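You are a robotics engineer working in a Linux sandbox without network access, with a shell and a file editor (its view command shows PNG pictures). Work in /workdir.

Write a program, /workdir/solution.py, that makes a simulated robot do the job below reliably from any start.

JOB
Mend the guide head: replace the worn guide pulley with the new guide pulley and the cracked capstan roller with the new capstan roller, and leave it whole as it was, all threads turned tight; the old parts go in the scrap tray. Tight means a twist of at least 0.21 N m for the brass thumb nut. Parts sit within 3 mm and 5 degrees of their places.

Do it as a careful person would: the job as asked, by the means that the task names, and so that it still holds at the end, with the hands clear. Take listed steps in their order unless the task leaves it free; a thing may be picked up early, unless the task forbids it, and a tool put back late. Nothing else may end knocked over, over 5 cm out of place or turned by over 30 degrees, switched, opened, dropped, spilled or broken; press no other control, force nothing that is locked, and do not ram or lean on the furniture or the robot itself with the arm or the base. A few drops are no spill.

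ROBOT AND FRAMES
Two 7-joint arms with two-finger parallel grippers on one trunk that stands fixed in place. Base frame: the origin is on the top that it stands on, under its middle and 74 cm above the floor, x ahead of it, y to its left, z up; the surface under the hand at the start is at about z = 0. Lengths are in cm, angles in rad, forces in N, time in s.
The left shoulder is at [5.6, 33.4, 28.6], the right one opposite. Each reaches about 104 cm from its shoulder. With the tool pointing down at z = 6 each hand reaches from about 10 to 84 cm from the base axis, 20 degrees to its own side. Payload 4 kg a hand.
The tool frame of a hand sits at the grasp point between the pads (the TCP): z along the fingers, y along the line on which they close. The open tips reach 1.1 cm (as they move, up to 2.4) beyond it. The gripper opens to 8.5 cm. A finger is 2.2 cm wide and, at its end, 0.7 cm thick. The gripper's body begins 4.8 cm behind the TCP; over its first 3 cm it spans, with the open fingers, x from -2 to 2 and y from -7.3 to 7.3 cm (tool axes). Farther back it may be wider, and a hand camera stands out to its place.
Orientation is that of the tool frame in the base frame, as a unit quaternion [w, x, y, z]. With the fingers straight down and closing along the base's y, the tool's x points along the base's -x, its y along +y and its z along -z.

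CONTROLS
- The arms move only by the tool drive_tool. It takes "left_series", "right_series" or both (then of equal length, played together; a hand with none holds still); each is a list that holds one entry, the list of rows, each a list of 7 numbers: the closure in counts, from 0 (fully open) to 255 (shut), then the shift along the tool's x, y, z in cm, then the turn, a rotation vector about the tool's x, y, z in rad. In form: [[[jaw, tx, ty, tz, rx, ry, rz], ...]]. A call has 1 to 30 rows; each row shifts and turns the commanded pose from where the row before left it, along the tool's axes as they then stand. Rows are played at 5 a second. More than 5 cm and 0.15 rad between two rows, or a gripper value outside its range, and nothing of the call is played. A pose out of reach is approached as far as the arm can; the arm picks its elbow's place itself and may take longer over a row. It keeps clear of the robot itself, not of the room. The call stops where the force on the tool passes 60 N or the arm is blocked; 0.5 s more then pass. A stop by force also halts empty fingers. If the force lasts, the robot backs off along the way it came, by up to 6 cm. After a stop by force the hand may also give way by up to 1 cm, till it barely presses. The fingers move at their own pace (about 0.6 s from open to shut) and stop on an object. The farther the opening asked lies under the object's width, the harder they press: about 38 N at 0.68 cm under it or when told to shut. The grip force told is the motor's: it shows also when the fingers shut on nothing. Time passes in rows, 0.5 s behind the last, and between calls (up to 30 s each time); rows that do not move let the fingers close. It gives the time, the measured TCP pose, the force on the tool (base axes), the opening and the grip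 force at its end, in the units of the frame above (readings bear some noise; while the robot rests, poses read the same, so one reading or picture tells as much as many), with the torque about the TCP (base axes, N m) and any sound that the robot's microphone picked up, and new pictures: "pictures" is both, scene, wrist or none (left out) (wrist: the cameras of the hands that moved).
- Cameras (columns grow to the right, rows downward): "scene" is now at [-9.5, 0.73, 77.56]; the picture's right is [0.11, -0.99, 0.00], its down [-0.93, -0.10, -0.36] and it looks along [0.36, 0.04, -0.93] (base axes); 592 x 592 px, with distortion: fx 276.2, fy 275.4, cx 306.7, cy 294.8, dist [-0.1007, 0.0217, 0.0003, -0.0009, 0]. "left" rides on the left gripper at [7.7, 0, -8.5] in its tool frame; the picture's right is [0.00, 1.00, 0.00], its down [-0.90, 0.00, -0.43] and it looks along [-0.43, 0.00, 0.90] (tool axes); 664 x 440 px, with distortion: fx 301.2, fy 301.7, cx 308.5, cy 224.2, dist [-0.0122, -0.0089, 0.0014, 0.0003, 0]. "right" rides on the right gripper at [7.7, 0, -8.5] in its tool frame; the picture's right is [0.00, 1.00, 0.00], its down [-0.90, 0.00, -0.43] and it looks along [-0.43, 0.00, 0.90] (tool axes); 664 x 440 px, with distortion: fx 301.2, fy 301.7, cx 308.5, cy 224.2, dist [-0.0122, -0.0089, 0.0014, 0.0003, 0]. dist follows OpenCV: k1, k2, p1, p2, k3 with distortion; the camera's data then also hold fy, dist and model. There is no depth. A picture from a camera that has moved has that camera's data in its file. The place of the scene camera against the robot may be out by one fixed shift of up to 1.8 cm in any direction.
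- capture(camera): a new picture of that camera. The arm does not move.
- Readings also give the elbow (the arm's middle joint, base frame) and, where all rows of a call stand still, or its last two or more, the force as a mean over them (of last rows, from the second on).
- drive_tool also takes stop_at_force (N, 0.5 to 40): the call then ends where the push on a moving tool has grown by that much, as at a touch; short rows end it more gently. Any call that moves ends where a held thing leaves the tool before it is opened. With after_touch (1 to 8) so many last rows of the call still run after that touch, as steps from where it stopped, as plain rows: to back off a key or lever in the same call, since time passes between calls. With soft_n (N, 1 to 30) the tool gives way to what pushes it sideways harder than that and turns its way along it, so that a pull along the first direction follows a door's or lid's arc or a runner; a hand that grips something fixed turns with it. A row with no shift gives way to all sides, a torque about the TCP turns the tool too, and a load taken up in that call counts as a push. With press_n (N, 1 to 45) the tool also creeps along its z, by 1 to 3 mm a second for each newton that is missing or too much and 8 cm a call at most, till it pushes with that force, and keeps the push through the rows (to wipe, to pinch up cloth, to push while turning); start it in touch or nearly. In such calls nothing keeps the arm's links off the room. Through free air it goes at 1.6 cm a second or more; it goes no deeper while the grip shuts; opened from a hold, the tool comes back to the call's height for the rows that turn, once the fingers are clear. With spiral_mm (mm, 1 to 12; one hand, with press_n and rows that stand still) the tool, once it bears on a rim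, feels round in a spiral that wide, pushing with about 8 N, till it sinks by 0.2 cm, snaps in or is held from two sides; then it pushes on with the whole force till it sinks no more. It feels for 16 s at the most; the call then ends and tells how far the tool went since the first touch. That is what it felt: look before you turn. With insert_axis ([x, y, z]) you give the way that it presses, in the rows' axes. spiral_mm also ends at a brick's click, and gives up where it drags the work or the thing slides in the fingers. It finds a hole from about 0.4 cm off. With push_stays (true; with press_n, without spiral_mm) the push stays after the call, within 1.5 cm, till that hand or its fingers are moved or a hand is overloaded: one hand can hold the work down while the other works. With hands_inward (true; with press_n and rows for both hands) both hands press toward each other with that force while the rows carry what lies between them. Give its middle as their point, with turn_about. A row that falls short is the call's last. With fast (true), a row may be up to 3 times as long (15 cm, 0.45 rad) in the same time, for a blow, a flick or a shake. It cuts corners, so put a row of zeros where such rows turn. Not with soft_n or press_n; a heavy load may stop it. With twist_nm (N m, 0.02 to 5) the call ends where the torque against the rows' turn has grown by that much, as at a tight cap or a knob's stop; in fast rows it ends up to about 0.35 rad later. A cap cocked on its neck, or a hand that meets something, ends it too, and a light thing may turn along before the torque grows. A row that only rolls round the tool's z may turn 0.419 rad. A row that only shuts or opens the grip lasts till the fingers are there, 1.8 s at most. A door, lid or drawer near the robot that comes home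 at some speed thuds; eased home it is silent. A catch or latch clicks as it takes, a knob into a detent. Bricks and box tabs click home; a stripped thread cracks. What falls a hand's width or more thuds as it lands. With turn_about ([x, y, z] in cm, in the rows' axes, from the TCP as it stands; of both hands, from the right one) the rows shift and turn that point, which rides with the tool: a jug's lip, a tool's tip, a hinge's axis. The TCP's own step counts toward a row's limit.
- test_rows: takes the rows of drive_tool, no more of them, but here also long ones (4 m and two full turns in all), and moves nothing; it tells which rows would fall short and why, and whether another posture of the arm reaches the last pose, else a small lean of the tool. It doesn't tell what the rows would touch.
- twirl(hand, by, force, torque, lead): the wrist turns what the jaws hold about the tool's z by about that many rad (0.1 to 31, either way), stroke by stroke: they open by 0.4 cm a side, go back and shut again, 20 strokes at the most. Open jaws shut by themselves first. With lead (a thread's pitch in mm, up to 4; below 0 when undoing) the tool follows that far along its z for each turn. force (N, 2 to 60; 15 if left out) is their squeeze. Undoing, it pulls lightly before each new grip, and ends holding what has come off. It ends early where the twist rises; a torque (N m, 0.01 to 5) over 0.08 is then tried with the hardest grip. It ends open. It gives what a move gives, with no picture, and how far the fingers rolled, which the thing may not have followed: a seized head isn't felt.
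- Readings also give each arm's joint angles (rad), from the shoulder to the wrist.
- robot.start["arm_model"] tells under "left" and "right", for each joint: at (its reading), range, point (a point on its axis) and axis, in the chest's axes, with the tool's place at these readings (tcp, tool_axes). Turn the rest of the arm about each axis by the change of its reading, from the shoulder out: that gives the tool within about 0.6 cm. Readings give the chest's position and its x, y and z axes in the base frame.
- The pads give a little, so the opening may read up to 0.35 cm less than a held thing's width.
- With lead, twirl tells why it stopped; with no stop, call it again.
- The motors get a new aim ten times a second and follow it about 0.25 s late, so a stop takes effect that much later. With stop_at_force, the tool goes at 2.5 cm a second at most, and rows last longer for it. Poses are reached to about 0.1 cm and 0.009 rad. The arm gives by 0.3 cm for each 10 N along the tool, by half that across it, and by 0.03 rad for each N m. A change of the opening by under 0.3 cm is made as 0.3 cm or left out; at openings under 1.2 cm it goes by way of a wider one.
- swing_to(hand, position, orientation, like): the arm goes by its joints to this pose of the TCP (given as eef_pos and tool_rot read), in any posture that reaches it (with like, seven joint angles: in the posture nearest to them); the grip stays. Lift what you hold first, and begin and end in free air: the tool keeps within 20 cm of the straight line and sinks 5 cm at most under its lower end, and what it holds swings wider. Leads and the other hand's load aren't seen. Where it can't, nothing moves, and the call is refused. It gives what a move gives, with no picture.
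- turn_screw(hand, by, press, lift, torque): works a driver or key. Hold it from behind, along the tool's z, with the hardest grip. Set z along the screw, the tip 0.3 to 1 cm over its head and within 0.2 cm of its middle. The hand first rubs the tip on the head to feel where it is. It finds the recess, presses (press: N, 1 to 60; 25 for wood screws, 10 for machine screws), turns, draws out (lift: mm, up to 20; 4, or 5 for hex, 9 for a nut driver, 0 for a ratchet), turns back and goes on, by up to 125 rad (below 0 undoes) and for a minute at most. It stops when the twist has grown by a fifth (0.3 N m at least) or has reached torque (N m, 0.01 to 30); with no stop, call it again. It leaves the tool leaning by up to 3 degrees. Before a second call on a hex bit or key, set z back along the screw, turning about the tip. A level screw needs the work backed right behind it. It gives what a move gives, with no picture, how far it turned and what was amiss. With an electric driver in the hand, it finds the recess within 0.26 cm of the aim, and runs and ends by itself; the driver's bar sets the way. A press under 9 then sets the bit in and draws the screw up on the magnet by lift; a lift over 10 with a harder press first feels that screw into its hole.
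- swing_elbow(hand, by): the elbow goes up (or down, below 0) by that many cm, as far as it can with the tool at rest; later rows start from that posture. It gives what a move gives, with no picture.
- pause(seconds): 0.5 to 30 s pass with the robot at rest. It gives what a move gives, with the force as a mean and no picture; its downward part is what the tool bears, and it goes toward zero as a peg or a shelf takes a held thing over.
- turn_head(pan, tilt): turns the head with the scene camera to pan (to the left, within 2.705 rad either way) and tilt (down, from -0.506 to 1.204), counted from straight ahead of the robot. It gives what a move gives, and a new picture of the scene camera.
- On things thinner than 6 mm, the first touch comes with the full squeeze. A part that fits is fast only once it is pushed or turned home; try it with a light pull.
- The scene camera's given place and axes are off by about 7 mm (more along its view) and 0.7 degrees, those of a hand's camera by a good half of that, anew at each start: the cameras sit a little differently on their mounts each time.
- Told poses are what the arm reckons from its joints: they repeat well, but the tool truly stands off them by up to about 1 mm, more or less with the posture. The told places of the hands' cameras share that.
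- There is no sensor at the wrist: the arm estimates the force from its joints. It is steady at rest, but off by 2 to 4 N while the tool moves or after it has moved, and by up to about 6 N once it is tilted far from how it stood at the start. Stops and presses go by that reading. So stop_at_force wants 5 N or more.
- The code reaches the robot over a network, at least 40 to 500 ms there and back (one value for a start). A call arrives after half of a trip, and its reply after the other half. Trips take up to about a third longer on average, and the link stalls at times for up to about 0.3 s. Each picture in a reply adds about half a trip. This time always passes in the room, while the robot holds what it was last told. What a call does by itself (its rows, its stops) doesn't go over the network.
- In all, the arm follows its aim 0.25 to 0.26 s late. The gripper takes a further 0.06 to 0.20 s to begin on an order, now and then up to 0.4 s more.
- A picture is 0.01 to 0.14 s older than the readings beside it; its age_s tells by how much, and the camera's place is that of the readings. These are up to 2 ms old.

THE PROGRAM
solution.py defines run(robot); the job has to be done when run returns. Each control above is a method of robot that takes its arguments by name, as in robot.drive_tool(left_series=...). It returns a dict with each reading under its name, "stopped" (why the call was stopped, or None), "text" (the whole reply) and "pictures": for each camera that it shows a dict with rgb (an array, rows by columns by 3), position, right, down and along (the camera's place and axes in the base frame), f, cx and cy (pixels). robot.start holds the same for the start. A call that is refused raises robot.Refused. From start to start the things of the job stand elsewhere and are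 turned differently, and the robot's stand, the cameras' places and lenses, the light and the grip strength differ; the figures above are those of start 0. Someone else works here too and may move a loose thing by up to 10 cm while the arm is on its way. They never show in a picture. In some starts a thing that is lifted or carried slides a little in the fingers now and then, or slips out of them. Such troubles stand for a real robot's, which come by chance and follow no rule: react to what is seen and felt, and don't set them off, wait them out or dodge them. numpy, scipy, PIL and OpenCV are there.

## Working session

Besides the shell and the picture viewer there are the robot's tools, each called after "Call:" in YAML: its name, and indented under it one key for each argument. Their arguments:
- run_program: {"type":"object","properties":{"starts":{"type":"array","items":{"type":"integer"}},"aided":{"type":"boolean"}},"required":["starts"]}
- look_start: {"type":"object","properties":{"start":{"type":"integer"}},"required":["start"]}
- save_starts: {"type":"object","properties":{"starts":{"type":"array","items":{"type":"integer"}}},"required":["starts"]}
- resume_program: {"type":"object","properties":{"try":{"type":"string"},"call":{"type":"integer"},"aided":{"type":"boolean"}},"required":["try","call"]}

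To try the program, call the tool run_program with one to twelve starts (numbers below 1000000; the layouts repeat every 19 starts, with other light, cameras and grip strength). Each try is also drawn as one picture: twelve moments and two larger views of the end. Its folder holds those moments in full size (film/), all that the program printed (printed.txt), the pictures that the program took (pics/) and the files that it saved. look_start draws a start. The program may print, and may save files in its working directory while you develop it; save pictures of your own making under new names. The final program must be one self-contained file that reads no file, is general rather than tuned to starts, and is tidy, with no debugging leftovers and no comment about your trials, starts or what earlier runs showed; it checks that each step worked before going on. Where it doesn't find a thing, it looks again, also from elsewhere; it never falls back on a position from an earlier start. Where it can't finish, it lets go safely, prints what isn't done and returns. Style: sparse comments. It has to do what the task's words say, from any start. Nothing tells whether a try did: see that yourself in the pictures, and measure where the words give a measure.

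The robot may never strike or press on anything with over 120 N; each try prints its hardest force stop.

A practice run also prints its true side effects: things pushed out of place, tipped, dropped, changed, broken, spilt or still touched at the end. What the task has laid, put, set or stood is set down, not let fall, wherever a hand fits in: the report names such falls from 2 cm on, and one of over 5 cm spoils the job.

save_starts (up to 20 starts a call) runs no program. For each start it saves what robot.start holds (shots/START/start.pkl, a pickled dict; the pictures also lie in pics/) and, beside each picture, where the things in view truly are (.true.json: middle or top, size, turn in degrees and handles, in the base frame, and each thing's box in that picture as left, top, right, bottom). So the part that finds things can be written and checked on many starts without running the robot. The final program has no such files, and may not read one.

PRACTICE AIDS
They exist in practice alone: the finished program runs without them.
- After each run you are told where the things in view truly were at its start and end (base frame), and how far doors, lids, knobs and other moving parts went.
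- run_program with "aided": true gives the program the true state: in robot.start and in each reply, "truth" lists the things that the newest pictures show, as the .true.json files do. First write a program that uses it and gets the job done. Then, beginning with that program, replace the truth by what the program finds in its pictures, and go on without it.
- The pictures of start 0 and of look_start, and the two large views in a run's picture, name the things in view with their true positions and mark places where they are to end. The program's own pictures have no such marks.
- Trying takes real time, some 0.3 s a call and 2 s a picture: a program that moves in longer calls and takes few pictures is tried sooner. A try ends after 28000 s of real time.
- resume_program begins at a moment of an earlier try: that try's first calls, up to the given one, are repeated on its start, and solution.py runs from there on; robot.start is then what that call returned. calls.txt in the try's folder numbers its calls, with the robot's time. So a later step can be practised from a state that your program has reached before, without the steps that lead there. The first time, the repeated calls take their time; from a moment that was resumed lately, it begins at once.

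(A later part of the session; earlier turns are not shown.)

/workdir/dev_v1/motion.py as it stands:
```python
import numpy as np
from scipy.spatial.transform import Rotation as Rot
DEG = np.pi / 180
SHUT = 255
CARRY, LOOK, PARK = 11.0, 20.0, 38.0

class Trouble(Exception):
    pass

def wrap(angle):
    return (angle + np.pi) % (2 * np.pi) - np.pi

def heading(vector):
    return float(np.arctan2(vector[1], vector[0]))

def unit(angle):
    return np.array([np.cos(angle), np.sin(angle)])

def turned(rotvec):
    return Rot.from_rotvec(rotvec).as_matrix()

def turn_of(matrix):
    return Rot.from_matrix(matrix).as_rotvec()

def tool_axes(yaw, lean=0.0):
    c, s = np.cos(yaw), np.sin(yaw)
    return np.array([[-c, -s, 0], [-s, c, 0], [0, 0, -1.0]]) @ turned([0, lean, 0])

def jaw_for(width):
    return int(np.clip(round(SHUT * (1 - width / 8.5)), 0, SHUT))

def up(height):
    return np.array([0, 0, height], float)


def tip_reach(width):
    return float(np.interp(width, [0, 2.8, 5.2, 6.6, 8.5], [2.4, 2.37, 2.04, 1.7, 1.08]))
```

View /tmp/m.png

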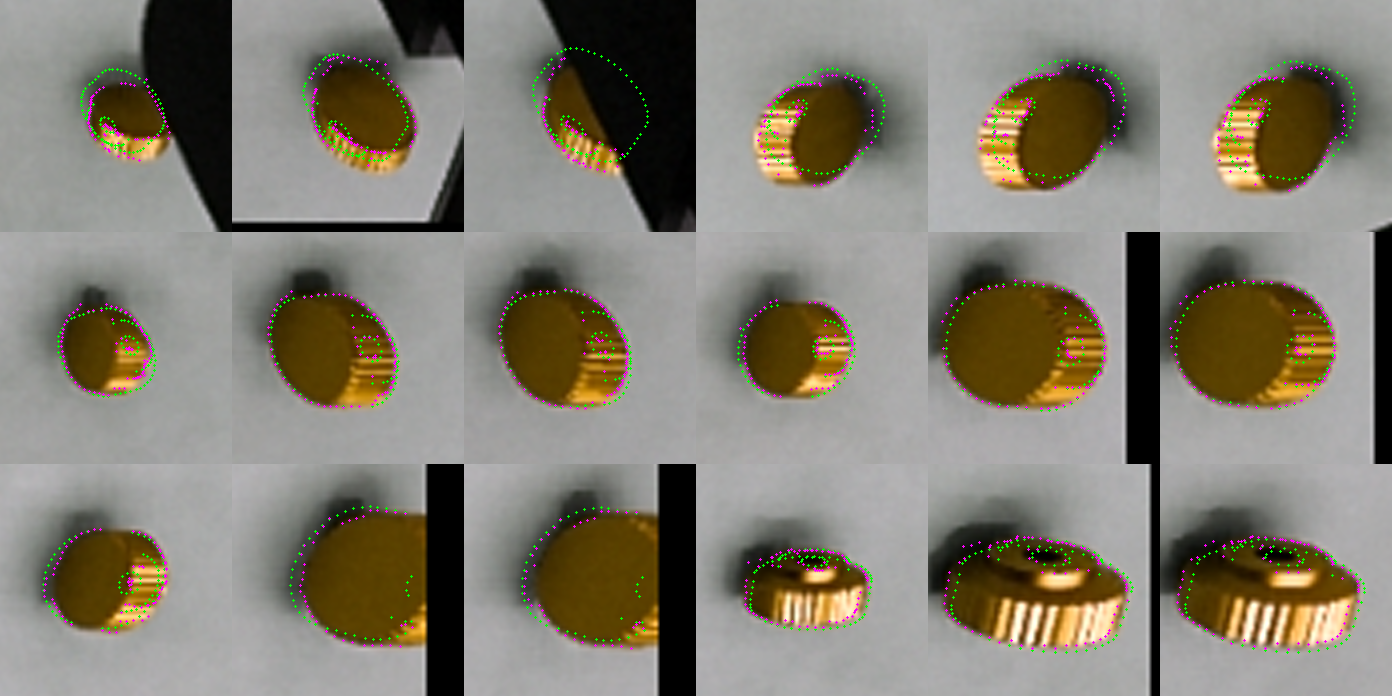

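```bash
cd /workdir; wc -l dev/*.py; cat dev/motion.py dev/vision.py
```

```text
   22 dev/build.py
   32 dev/data.py
   86 dev/debug.py
   27 dev/geo.py
  155 dev/hand.py
  893 dev/job.py
   57 dev/lib0.py
   72 dev/lib1.py
   19 dev/lint.py
   10 dev/mont.py
   37 dev/motion.py
   26 dev/stress.py
    3 dev/sub.py
  445 dev/vision.py
 1884 total
import numpy as np
from scipy.spatial.transform import Rotation as Rot
DEG = np.pi / 180
SHUT = 255
CARRY, CLOSE, LOOK, PARK = 9.6, 11.0, 20.0, 38.0

class Trouble(Exception):
    pass

def wrap(angle):
    return (angle + np.pi) % (2 * np.pi) - np.pi

def heading(vector):
    return float(np.arctan2(vector[1], vector[0]))

def unit(angle):
    return np.array([np.cos(angle), np.sin(angle)])

def turned(rotvec):
    return Rot.from_rotvec(rotvec).as_matrix()

def turn_of(matrix):
    return Rot.from_matrix(matrix).as_rotvec()

def tool_axes(yaw, lean=0.0):
    c, s = np.cos(yaw), np.sin(yaw)
    return np.array([[-c, -s, 0], [-s, c, 0], [0, 0, -1.0]]) @ turned([0, lean, 0])

def jaw_for(width):
    return int(np.clip(round(SHUT * (1 - width / 8.5)), 0, SHUT))

def up(height):
    return np.array([0, 0, height], float)


def tip_reach(width):
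    return float(np.interp(width, [0, 2.8, 5.2, 6.6, 8.5], [2.4, 2.37, 2.04, 1.7, 1.08]))
import itertools
from collections import namedtuple

import cv2
import numpy as np
from scipy import ndimage
from scipy.optimize import least_squares
from motion import *

# Sizes in cm. A part's own frame has its origin in the middle of its foot.
SCREWS = np.array([[a * 10.5, b * 3.4, 0.88] for a in (-1, 1) for b in (-1, 1)])
SCREW_RINGS = (0.17, 0.41, 0.62), (0.2, 1, 0)
HUB_RINGS = (0.45, 0.62, 0.92, 1.1), (None, 1, 0, 1)
PIN_PITCH, STUD_PITCH = 5.8, 10.0


def grid(centre, reach, height, cell):
    steps = np.arange(-round(reach / cell), round(reach / cell) + 1) * cell
    return np.stack(np.broadcast_arrays(centre[0] + steps[:, None], centre[1] + steps, float(height)), -1)


class View:
    """A picture with its camera; `fix` corrects the camera's told place and axes."""

    def __init__(self, picture, fix):
        rgb = np.asarray(picture['rgb'], np.float32)[..., :3]
        pixels = rgb[::6, ::6].reshape(-1, 3)
        pale = pixels[np.ptp(pixels, axis=1) < 0.3 * pixels.max(1)]
        ranked = pale[np.argsort(pale.sum(1))]
        self.rgb = rgb / np.median(ranked[len(ranked) // 3:], axis=0)
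        u, _, vt = np.linalg.svd(np.array([picture['right'], picture['down'], picture['along']], float).T)
        self.told = np.array(picture['position'], float), u @ vt
        self.focal = np.array([picture['f'], picture.get('fy', picture['f'])])
        self.middle = np.array([picture['cx'], picture['cy']])
        self.lens = np.array(picture.get('dist', np.zeros(5)), float)
        self.adjust(fix)

    def adjust(self, fix):
        self.eye = self.told[0] + self.told[1] @ fix[:3]
        self.axes = self.told[1] @ turned(fix[3:])
        return self

    def project(self, points):
        local = (np.asarray(points, float) - self.eye) @ self.axes
        depth = np.maximum(local[..., 2], 1e-3)
        x, y = local[..., 0] / depth, local[..., 1] / depth
        r = x * x + y * y
        k1, k2, p1, p2, k3 = self.lens
        gain = 1 + r * (k1 + r * (k2 + r * k3))
        pixels = np.stack([x * gain + 2 * p1 * x * y + p2 * (r + 2 * x * x),
                           y * gain + p1 * (r + 2 * y * y) + 2 * p2 * x * y], -1) * self.focal + self.middle
        pixels[r > 3] = -1e3
        return pixels

    def sees(self, points, margin=3):
        pixels = self.project(points)
        return np.all((pixels > margin) & (pixels < np.array(self.rgb.shape[1::-1]) - 1 - margin), -1)

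    def sample(self, pixels):
        pixels = pixels.astype(np.float32)
        colours = cv2.remap(self.rgb, pixels[..., 0], pixels[..., 1], cv2.INTER_CUBIC, borderMode=cv2.BORDER_REPLICATE)
        return np.maximum(colours, 0)

    def colours(self, points):
        return self.sample(self.project(points)[None])[0]

    def plan(self, centre, reach, height, cell):
        """The picture laid onto a level plane, and the points of its cells."""
        points = grid(centre, reach, height, cell)
        return self.sample(self.project(points)), points


def grey(rgb):
    return rgb.mean(-1)


def warmth(rgb):
    return (rgb[..., 0] - rgb[..., 2]) / (rgb[..., 0] + rgb[..., 2] + 0.15)


def brassiness(rgb):
    return warmth(rgb) + np.clip(rgb[..., 0] - 1.1, 0, 0.4)


def blueness(rgb):
    return -warmth(rgb)


def redness(rgb):
    return (rgb[..., 0] - rgb[..., 1]) / (rgb[..., 0] + rgb[..., 1] + 0.15)


def likeness(image, radii, levels, cell):
    """Correlation of every spot of a plan with a pattern of rings; a first level of None is left open."""
    steps = np.arange(-int(radii[-1] / cell), int(radii[-1] / cell) + 1) * cell
    r = np.hypot(steps[:, None], steps)
    mask = (r <= radii[-1]) & ((r >= radii[0]) | (levels[0] is not None))
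    levels = [levels[1] if levels[0] is None else levels[0], *levels[1:]]
    pattern = sum((outer - inner) * np.clip((r - radius) / (1.5 * cell) + 0.5, 0, 1)
                  for radius, inner, outer in zip(radii, levels, levels[1:]))
    pattern = (pattern - pattern[mask].mean()) / pattern[mask].std()
    weights = mask / mask.sum()
    image = image.astype(float)
    mean, square, product = (cv2.filter2D(a, -1, b) for a, b in
                             ((image, weights), (image * image, weights), (image, weights * pattern)))
    return product / np.sqrt(np.maximum(square - mean * mean, 0) + 0.03 ** 2)


def peaks(view, score, points, least, most=12):
    """Local maxima of a score, best first, placed between the cells."""
    cell = points[1, 0, 0] - points[0, 0, 0]
    tops = (score == ndimage.maximum_filter(score, max(3, int(1.5 / cell)))) & (score > least)
    tops[[0, -1]] = tops[:, [0, -1]] = False
    found = []
    for i, j in sorted(np.argwhere(tops), key=lambda at: -score[tuple(at)]):
        point = points[i, j].copy()
        for axis, (a, b, c) in enumerate((score[i - 1:i + 2, j], score[i, j - 1:j + 2])):
            point[axis] += cell * 0.5 * (a - c) / min(a - 2 * b + c, -1e-6)
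        if view.sees(point, 8):
            found.append((point, float(score[i, j])))
    return found[:most]


def patches(mask, points, lengths, widths):
    """Oblong patches of a mask within the given sizes, as (centre, heading, length) of the long side."""
    labels, count = ndimage.label(ndimage.binary_opening(mask))
    found = []
    for label in range(1, count + 1):
        centre, size, angle = cv2.minAreaRect(points[labels == label][:, :2].astype(np.float32))
        if lengths[0] < max(size) < lengths[1] and widths[0] < min(size) < widths[1]:
            found.append((np.array(centre), (angle + 90 * (size[1] > size[0])) * DEG, max(size)))
    return found


def blue_strips(view, centre, reach, height, lengths):
    """Patches that may be the bar; glare can leave it only faintly blue."""
    image, points = view.plan(centre, reach, height, 0.2)
    tone = blueness(image) * view.sees(points, 0)
    found = []
    for level in (0.1, 0.2, 0.35):
        found += [patch for patch in patches(tone > level, points, lengths, (0.8, 4.8))
                  if all(np.linalg.norm(patch[0] - other[0]) > 0.5 for other in found)]
    return found


def placed(pose, local):
    """Points of a level thing whose pose is (x, y, heading)."""
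    return np.asarray(local, float) @ turned([0, 0, pose[2]]).T + [pose[0], pose[1], 0]


def find_screws(view, pose, reach):
    found = []
    for index, guess in enumerate(placed(pose, SCREWS)):
        image, points = view.plan(guess, reach + 0.6, guess[2], 0.04)
        for point, _ in peaks(view, likeness(grey(image), *SCREW_RINGS, 0.04), points, 0.8, 1):
            if np.linalg.norm(point - guess) < reach:
                found.append((view, index, view.project(point)))
    return found


def ring(radius, height, count=40, along=0.0):
    normals = np.array([[*unit(a), 0] for a in np.arange(count) * 2 * np.pi / count])
    return radius * normals + [along, 0, height], normals


def rim(half, corner):
    sides = []
    for axis in (0, 1):
        across = half[1 - axis] - corner
        for sign in (-1, 1):
            normal = sign * np.eye(3)[axis]
            sides += [(half[axis] * normal + t * np.eye(3)[1 - axis], normal)
                      for t in np.linspace(-across, across, max(5, int(across * 4)))]
    return tuple(np.array(a) for a in zip(*sides))


# An outline has a row for each point: its place, its tangent, its outward direction, and whether
# the shape's tone rises (1), falls (-1) or just changes (0) that way.
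def edge(points, normals, sense, face=0):
    return np.column_stack([points, np.cross(up(1), normals), normals + up(face), np.full(len(points), sense)])


def prism(eye, points, normals, foot, top, sense):
    facing = np.sum(normals * (eye - points), 1) > 0
    return np.vstack([edge(points + up(height), normals, sense, face)[facing != (face * (eye[2] - height) > 0)]
                      for height, face in ((foot, -1), (top, 1))])


def cylinder(eye, radius, foot, top, sense):
    rows, offset = [prism(eye, *ring(radius, 0, int(radius * 20 + 20)), foot, top, sense)], np.linalg.norm(eye[:2])
    if offset > max(abs(eye[2]), radius):
        for side in (-1, 1):
            normal = np.append(unit(heading(eye) + side * np.arccos(radius / offset)), 0)
            rows += [[*(radius * normal + up(z)), *up(1), *normal, sense] for z in np.arange(foot + 0.2, top - 0.1, 0.2)]
    return np.vstack(rows)


def open_face(eye, height):
    """The heights of those faces of a flat part that the eye sees at a fair angle."""
    return [z for z, face in ((0, -1), (height, 1)) if face * (eye[2] - z) > 0.3 * np.linalg.norm(eye)]


def hub_outline(eye):
    return np.vstack([np.empty((0, 10))] + [edge(*ring(radius, z), sense) for z in open_face(eye, 2.2)
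                                            for radius, sense in ((0.624, -1), (0.92, 1))])


def roller_outline(radius):
    return lambda eye: np.vstack([cylinder(eye, radius, 0, 2.2, 0), hub_outline(eye)[::2]])


def nut_top(eye):
    return edge(*ring(1.28, 1.5, 60), 0)


def nut_outline(eye):
    rows = [cylinder(eye, 1.35, 0.5, 1.47, -1)]
    collar = cylinder(eye, 0.8, 0, 0.5, 0)
    collar = collar[collar[:, 2] < 0.5]
    if eye[2] > 0.5:
        points = collar[:, :3]
        through = points + (eye - points) * (0.5 - points[:, 2:]) / (eye[2] - points[:, 2:])
        collar = collar[np.linalg.norm(through[:, :2], axis=1) > 1.55]
    for z in open_face(eye, 1.5):
        top = nut_top(eye)[::2]
        rows.append(top[top[:, 6:9] @ eye > 0.25 * np.linalg.norm(eye)] if z else edge(*ring(0.3, 0, 12), 0))
    return np.vstack([*rows, collar])


def bar_outline(eye):
    holes = [edge(*ring(radius, z, 24, along), 0) for z in open_face(eye, 1.0)
             for pitch, radius in ((0, 0.455), (PIN_PITCH, 0.455), (STUD_PITCH, 0.35)) for along in {pitch, -pitch}]
    return np.vstack([prism(eye, *rim((11.4, 1.2), 0.3), 0, 0.95, -1), *holes])


def tray_outline(eye):
    return prism(eye, *rim((8.0, 6.0), 1.5), 0, 3.5, -1)


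# A footprint is a box of half sides `half`, rounded by `radius`; `grip` is the TCP's height over the foot.
# `outline` holds the crisp edges of a part that lies flat, `body` all that shows from any side.
Shape = namedtuple('Shape', 'half radius height width grip outline body tone')
NUT = Shape((0, 0), 1.4, 1.5, 2.7, 2.6, nut_top, nut_outline, brassiness)
PULLEY = Shape((0, 0), 2.4, 2.2, 4.72, 2.4, hub_outline, roller_outline(2.37), grey)
CAPSTAN = Shape((0, 0), 2.6, 2.2, 5.12, 2.4, hub_outline, roller_outline(2.58), grey)
BAR = Shape((10.2, 0), 1.2, 1.0, 2.4, 2.55, bar_outline, bar_outline, blueness)
TRAY = Shape((7.0, 5.0), 1.0, 3.5, None, None, tray_outline, tray_outline, redness)


def middle_of(shape, origin, axes):
    return origin + axes[:, 2] * shape.height / 2


def hang_of(shape, axes):
    """How far a part's lowest point lies under its origin."""
    return shape.half[0] * abs(axes[2, 0]) + shape.radius * np.hypot(*axes[2, :2]) - min(0, axes[2, 2] * shape.height)


def draw_outline(view, origin, axes, outline):
    """The rows of an outline that are in the picture, their pixels, and the outward directions there."""
    rows = outline(axes.T @ (view.eye - origin))
    rows = rows[view.sees(origin + rows[:, :3] @ axes.T)]
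    pixels, ahead, outside = (view.project(origin + (rows[:, :3] + 0.02 * step) @ axes.T)
                              for step in (0, rows[:, 3:6], rows[:, 6:9]))
    across = (ahead - pixels)[:, ::-1] * [1, -1] / np.linalg.norm(ahead - pixels + 1e-9, axis=1)[:, None]
    return rows, pixels, across * np.sign(np.sum(across * (outside - pixels), 1))[:, None]


def trace_edges(view, origin, axes, outline, tone, reach):
    """For each point of an outline: the picture's normal, the edge found along it, and whether there is one."""
    rows, pixels, across = draw_outline(view, origin, axes, outline)
    if len(rows) < 12:
        return None
    sense, along = rows[:, 9:], across[:, ::-1] * [1, -1]
    offsets = np.arange(-reach - 1.5, reach + 1.6, 0.5)
    strip = pixels[:, None] + offsets[:, None] * across[:, None]
    colours = np.mean([view.sample(strip + k * along[:, None]) for k in (-1, 0, 1)], 0)
    tones = tone(colours)
    right_way = np.clip(sense * (tones[:, 4:] - tones[:, :-4]) / 0.04, 0, 1)
    slope = np.abs(colours[:, 4:] - colours[:, :-4]).mean(-1) * np.where(sense == 0, 1, right_way)
    offsets = offsets[2:-2]
    crest = (slope[:, 1:-1] >= np.maximum(slope[:, :-2], slope[:, 2:])) & (slope[:, 1:-1] > 0.04)
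    best = 1 + np.argmax(crest * (slope * np.exp(-0.5 * (offsets / reach) ** 2))[:, 1:-1], 1)
    a, b, c = (slope[np.arange(len(best)), best + k] for k in (-1, 0, 1))
    shift = offsets[best] + 0.5 * np.clip(0.5 * (a - c) / np.minimum(a - 2 * b + c, -1e-6), -1, 1)
    return view, rows[:, :3], across, pixels + shift[:, None] * across, crest.any(1)


Fit = namedtuple('Fit', 'origin axes agreement points')


def fit_outline(views, origin, axes, outline, tone, spread, frame=np.eye(3), reaches=(6, 3, 2)):
    """Moves a pose till its outline lies on the pictures' edges. `spread` is the leeway of the three
    shifts and three turns in `frame`. Tells what share of how many points agrees."""
    spread = np.array(spread, float)
    free = spread > 0

    def pose(values):
        change = np.zeros(6)
        change[free] = values * spread[free]
        return origin + frame @ change[:3], turned(frame @ change[3:]) @ axes

    def misses(values):
        where, how = pose(values)
        return np.concatenate([np.sum((view.project(where + local @ how.T) - edges) * across, 1)
                               for view, local, across, edges, _ in traces])

    values = np.zeros(free.sum())
    for reach in reaches:
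        traces = list(filter(None, (trace_edges(view, *pose(values), outline, tone, reach) for view in views)))
        if not traces:
            return Fit(origin, axes, 0.0, 0)
        strong = np.concatenate([trace[-1] for trace in traces])
        values = least_squares(lambda v: np.append(misses(v)[strong], 0.5 * v), values,
                               loss='soft_l1' if reach > 3 else 'cauchy', f_scale=0.6).x
    return Fit(*pose(values), float(np.mean(strong & (np.abs(misses(values)) < 1.0))), len(strong))


def edge_nearness(view):
    """For each of twelve directions, how near each pixel is to an edge that faces that way."""
    image = cv2.GaussianBlur(np.sqrt(view.rgb), (0, 0), 0.9)
    slopes = np.stack(np.gradient(image, axis=(1, 0)))
    channel = np.argmax(np.hypot(*slopes), -1)
    dx, dy = np.take_along_axis(slopes, channel[None, ..., None], -1)[..., 0]
    edges = cv2.Canny(np.int16(dx * 1e4), np.int16(dy * 1e4), 80, 160, L2gradient=True) > 0
    facing = np.arctan2(dy, dx)
    gaps = [cv2.distanceTransform(np.uint8(~edges | (np.abs(np.cos(facing - k * np.pi / 12)) < 0.95)), cv2.DIST_L2, 3)
            for k in range(12)]
    return np.exp(-0.5 * (np.minimum(gaps, 20) / 2.2) ** 2)


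def disc_poses(views, shape, centre, reach, floors, taken):
    """Likely poses of a round part that lies anyhow near a point but at none of the places taken, best first."""
    centre = np.append(centre[:2], 0)
    spots = grid(centre, reach, 0, 0.25).reshape(-1, 3)
    nearness, poses = [edge_nearness(view) for view in views], []
    for tilt in np.arange(0, 181 if shape is NUT else 91, 15) * DEG:
        count = max(1, round(np.sin(tilt) * 24))
        for turn in np.arange(count) * 2 * np.pi / count:
            axes = turned(up(turn)) @ turned([0, tilt, 0])
            for floor in floors:
                rest = np.append(-axes[:2, 2] * shape.height / 2, floor + hang_of(shape, axes))
                middles = middle_of(shape, spots + rest, axes)
                score = -1e3 * np.sum(np.linalg.norm(middles[:, None] - taken, axis=2) < 1.5, 1)
                for view, near in zip(views, nearness):
                    _, pixels, across = draw_outline(view, centre + rest, axes, shape.body)
                    moved = pixels[::2] + (view.project(spots + rest) - view.project(centre + rest))[:, None]
                    at = np.clip(np.round(moved), 0, np.array(near.shape[:0:-1]) - 1).astype(int)
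                    way = np.round(np.arctan2(across[::2, 1], across[::2, 0]) * 12 / np.pi).astype(int) % 12
                    score += np.sum(near[way, at[..., 1], at[..., 0]] - 0.4, 1)
                poses.append((score.max(), spots[np.argmax(score)] + rest, axes))
    return [pose[1:] for pose in sorted(poses, key=lambda pose: -pose[0])]


def bar_poses(views, centre):
    """Likely poses of the bar as it lies anyhow, from the lines of sight to its ends."""
    rays = []
    for view in views:
        for xy, turn, length in blue_strips(view, centre, 24, 1.0, (20, 28)):
            half = length / 2 * unit(turn)
            if rays and half @ (rays[0][1][1] - rays[0][1][0])[:2] < 0:
                half = -half
            ends = np.array([np.append(xy + sign * half, 1.0) for sign in (-1, 1)])
            if view.sees(ends, 5).all():
                rays.append((view.eye, ends))
                break
    if len(rays) < 2:
        return []
    ends = []
    for end in (0, 1):
        ways = [(points[end] - eye) / np.linalg.norm(points[end] - eye) for eye, points in rays]
        planes = [np.eye(3) - np.outer(way, way) for way in ways]
        ends.append(np.linalg.lstsq(sum(planes), sum(plane @ ray[0] for plane, ray in zip(planes, rays)), rcond=None)[0])
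    span = ends[1] - ends[0]
    level = turned(up(heading(span))) @ turned([0, -np.arctan2(span[2], np.hypot(*span[:2])), 0])
    rolled = [level @ turned([roll * DEG, 0, 0]) for roll in (0, 30, -30, 60, -60, 90)]
    return [(np.mean(ends, 0) - axes[:, 2] * BAR.height / 2, axes) for axes in rolled]


def bare_table(image, near, known=False):
    """The cells of a plan that show known things or the open table top, which fills most of the cells `near`."""
    smooth = np.log(cv2.GaussianBlur(image, (0, 0), 1.0) + 0.05)
    change = smooth - np.median(smooth[near], axis=0)
    slope = np.hypot(*np.gradient(grey(smooth)))
    plain = (np.ptp(change, axis=-1) < 0.07) & (grey(change) > -0.6) & (grey(change) < 0.15) & (slope < 0.05)
    labels, _ = ndimage.label(ndimage.binary_opening(plain | known, np.ones((3, 3)), iterations=2))
    return (labels > 0) & (labels == np.argmax(np.bincount(labels[near & (labels > 0)], minlength=1)))


def colour_name(colours):
    red, green, blue = np.log(np.median(colours, axis=0) + 0.05)
    if red - blue < 0.14:
        return 'white' if red > -0.5 and red - blue > -0.25 else 'other'
    if red - green > 0.4 and red > -0.55:
        return 'orange'
    return 'yellow' if green - blue > 0.8 * (red - green) and red > -0.9 else 'brown'


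def seek_plate(view, guess, reach):
    """The plate's pose from the pattern of its corner screws, or None."""
    image, points = view.plan(guess, reach + 12, SCREWS[0, 2], 0.06)
    spots = np.array([point for point, _ in peaks(view, likeness(grey(image), *SCREW_RINGS, 0.06), points, 0.65, 30)])
    poses = []
    for a, b in itertools.permutations(spots, 2):
        turn = heading(b - a)
        if abs(np.linalg.norm(b - a) - 2 * SCREWS[-1, 0]) < 1.0 and np.cos(turn - guess[2]) > 0:
            for across in SCREWS[:2, 1]:
                pose = np.append((a + b)[:2] / 2 + across * unit(turn + np.pi / 2), guess[2] + wrap(turn - guess[2]))
                misses = np.linalg.norm(placed(pose, SCREWS)[:, None] - spots, axis=2).min(1)
                poses.append((np.minimum(misses, 0.7).sum(), np.sum(misses < 0.5), pose))
    _, count, pose = min(poses, key=lambda entry: entry[0], default=(0, 0, None))
    return pose if count >= 3 else None


def fit_plate(sightings, pose, fix, calibrate=False):
    """The plate's pose, and if asked the camera's correction too, from sightings of its screws."""
    def misses(values):
        screws = placed(values[:3], SCREWS)
        return np.concatenate([view.adjust(values[3:] if calibrate else fix).project(screws[index]) - pixel
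                               for view, index, pixel in sightings])

    start = np.append(pose, fix) if calibrate else pose
    leeway = np.array([3, 3, 0.1, 0.5, 0.5, 0.5, 0.008, 0.008, 0.008])[:len(start)]
    values = start
    for loss in ('soft_l1', 'cauchy'):
        values = least_squares(lambda v: np.append(misses(v), 0.3 * (v - start) / leeway), values,
                               loss=loss, f_scale=0.5, x_scale=leeway).x
    return values[:3], values[3:] if calibrate else fix, float(np.percentile(np.abs(misses(values)), 75))


def sight(view, shape, centre, reach, floor):
    """Rough poses of things of this shape that lie flat on a floor, as (origin, axes, colour)."""
    top = floor + shape.height
    if shape is BAR:
        return [(np.append(xy, floor), turned(up(turn)), 'blue')
                for xy, turn, _ in blue_strips(view, centre, reach + 12, top, (20, 26))]
    if shape is NUT:
        image, points = view.plan(centre, reach + 2, top - 0.3, 0.1)
        score = likeness(np.minimum(brassiness(image), 0.4), (1.4, 2.0), (1, 0), 0.1)
    else:
        image, points = view.plan(centre, reach + 1, top, 0.07)
        score = likeness(grey(image), *HUB_RINGS, 0.07)
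    body = ring(0.6 if shape is NUT else 1.7, 0)[0]
    return [(np.append(point[:2], floor), np.eye(3), colour_name(view.colours(point + body)))
            for point, _ in peaks(view, score, points, 0.55)]
```

```bash
cd /workdir; cat dev/hand.py
```

```text
from vision import *


class Hand:
    """One arm. `aim` is the pose it was last sent to, `pos` and `rot` are what it reads."""

    def __init__(self, robot, side):
        self.robot, self.side = robot, side
        model = robot.start['arm_model'][side]
        self.shoulder = np.add(model['point'][0][:2], robot.start['chest position'][:2])
        self.sense = -np.sign(np.dot(model['axis'][6], model['tool_axes'][2]))
        self.fix = np.zeros(6)
        self.held = self.hold = self.span = None
        self.note(robot.start)
        self.jaw = jaw_for(self.width)
        self.trim(1.0)

    def note(self, reply):
        self.reply = reply
        self.pos = np.array(reply[self.side + '_eef_pos'], float)
        self.rot = Rot.from_quat(np.roll(reply[self.side + '_tool_rot'], -1)).as_matrix()
        self.width = reply[self.side + '_width']
        self.force = np.array(reply[self.side + '_force'])
        self.moment = np.array(reply[self.side + '_moment'])
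        self.wrist = reply[self.side + '_joint angles'][6]

    def trim(self, share=0.6):
        """Counts a share of the arm's lag as part of its aim, so that the next move takes it out."""
        if share == 1.0:
            self.aim, self.aim_rot = self.pos.copy(), self.rot.copy()
        else:
            self.aim = self.aim + share * (self.pos - self.aim)
            self.aim_rot = turned(share * turn_of(self.rot @ self.aim_rot.T)) @ self.aim_rot

    def attitude(self):
        yaw = heading(self.aim_rot[:2, 1]) - np.pi / 2
        fingers = tool_axes(yaw).T @ self.aim_rot[:, 2]
        return yaw, float(np.arctan2(fingers[0], fingers[2]))

    def radius(self, point):
        return np.linalg.norm(np.asarray(point)[..., :2] - self.shoulder, axis=-1)

    def wrist_for(self, point, yaw):
        return wrap(np.pi + self.sense * (yaw - heading(point[:2] - self.shoulder)))

    def yaw_for(self, point, wrist):
        return heading(point[:2] - self.shoulder) + self.sense * (wrist - np.pi)

    def rows(self, poses):
        rows, pos, rot = [], self.aim, self.aim_rot
        for next_pos, next_rot in poses:
            rows.append([self.jaw, *(rot.T @ (next_pos - pos)), *turn_of(rot.T @ next_rot)])
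            pos, rot = next_pos, next_rot
        return rows

    def still(self, count=1):
        return [[self.jaw, 0, 0, 0, 0, 0, 0]] * count

    def series(self, rows):
        return {self.side + '_series': [[[float(value) for value in row] for row in rows]]}

    def drive(self, rows, **options):
        """Plays rows; gives the reason if they were stopped."""
        for first in range(0, len(rows), 30):
            batch = rows[first:first + 30]
            self.note(self.robot.drive_tool(**self.series(batch), **options))
            if self.reply['stopped'] or 'press_n' in options:
                self.trim(1.0)
            else:
                for row in batch:
                    self.aim = self.aim + self.aim_rot @ row[1:4]
                    self.aim_rot = self.aim_rot @ turned(row[4:])
            if self.held and self.width < self.span - 0.6:
                raise Trouble('it slipped out of the fingers')
            if self.reply['stopped']:
                return self.reply['stopped']
        return None

    def line(self, target, rot=None, step=3.0, start=None):
        pos, first = start or (self.aim, self.aim_rot)
        turn = np.zeros(3) if rot is None else turn_of(rot @ first.T)
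        count = int(np.ceil(max(np.linalg.norm(target - pos) / step, np.linalg.norm(turn) / 0.14, 1)))
        return [(pos + (target - pos) * k, turned(turn * k) @ first) for k in np.arange(1, count + 1) / count]

    def route(self, target, yaw, lean=0.0, height=CARRY):
        """Up, across at a safe height without passing close to the shoulder or the wrist's stop, and down."""
        height = max(self.aim[2], target[2], height)
        first, last = np.append(self.aim[:2], height), np.append(target[:2], height)
        poses = [(self.aim, self.aim_rot)] + (self.line(first) if height > self.aim[2] + 0.3 else [])
        start_yaw, start_lean = self.attitude()
        rough = heading(last[:2] - self.shoulder) - heading(first[:2] - self.shoulder) \
            + self.sense * (self.wrist_for(last, yaw) - self.wrist)
        swing = rough + wrap(yaw - start_yaw - rough)
        nearest = min(self.radius(first), self.radius(last), 30)
        count = int(np.ceil(max(np.linalg.norm(last - first) / 3.3, np.hypot(swing, lean - start_lean) / 0.13, 1)))
        for k in np.arange(1, count + 1) / count:
            point = first + k * (last - first)
            point[:2] = self.shoulder + (point[:2] - self.shoulder) * max(1, nearest / self.radius(point))
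            rot = tool_axes(start_yaw + k * swing, start_lean + k * (lean - start_lean))
            poses += self.line(point, rot, 4.0, poses[-1])
        return poses[1:] + (self.line(target, start=poses[-1]) if height > target[2] + 0.01 else [])

    def reaches(self, poses):
        stride = int(np.ceil(len(poses) / 30))
        rows = self.rows(poses[::-1][::stride][::-1])
        return 'short' not in self.robot.test_rows(**self.series(rows))['text']

    def follow(self, poses):
        stopped = self.drive(self.rows(poses))
        if stopped:
            raise Trouble(f'the arm was stopped: {stopped}')
        if np.linalg.norm(self.pos - self.aim) > 0.7 or np.linalg.norm(turn_of(self.rot.T @ self.aim_rot)) > 3 * DEG:
            self.trim(1.0)
            raise Trouble('the arm fell short')

    def travel(self, target, yaw, lean=0.0, height=CARRY):
        self.trim()
        self.follow(self.route(np.array(target, float), yaw, lean, height))

    def shift(self, target, rot=None):
        self.trim()
        self.follow(self.line(target, rot))

    def feel(self, target, step=0.17, force=6):
        """Creeps to a point; tells whether something stopped the hand on the way."""
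        return bool(self.drive(self.rows(self.line(target, step=step)), stop_at_force=force))

    def rise(self, height=CARRY):
        if self.aim[2] < height - 0.3:
            self.follow(self.line(np.append(self.aim[:2], height), step=2.0))

    def roll(self, angle, lift=0.0, per_row=0.4):
        """Rows that roll the upright hand, anticlockwise as seen from above."""
        count = int(np.ceil(abs(angle) / per_row))
        return [[self.jaw, 0, 0, -lift / count, 0, 0, -angle / count] for _ in range(count)]

    def orbit(self, angle, pivot, lift):
        """Poses that screw the hand about an upright axis, anticlockwise as seen from above."""
        turns = [(k, turned(up(angle * k))) for k in np.linspace(0, 1, 35)[1:]]
        return [(pivot + turn @ (self.aim - pivot) + up(lift * k), turn @ self.aim_rot) for k, turn in turns]

    def set_jaws(self, jaw):
        self.jaw = jaw
        self.drive(self.still())

    def look(self):
        return View(self.robot.capture(camera=self.side)['pictures'][self.side], self.fix)

    def park(self):
        spot = np.append(self.shoulder + 36 * unit(np.sign(self.shoulder[1]) * 50 * DEG), PARK)
        if not 25 < self.radius(self.aim) < 62:
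            between = self.shoulder + (self.aim[:2] - self.shoulder) / self.radius(self.aim) * 30 \
                * (1 if self.radius(self.aim) < 30 else 2)
            self.travel(np.append(between, max(self.aim[2], LOOK)), self.attitude()[0])
        self.travel(spot, self.yaw_for(spot, np.clip(self.wrist, -1.5, 1.5)))
```

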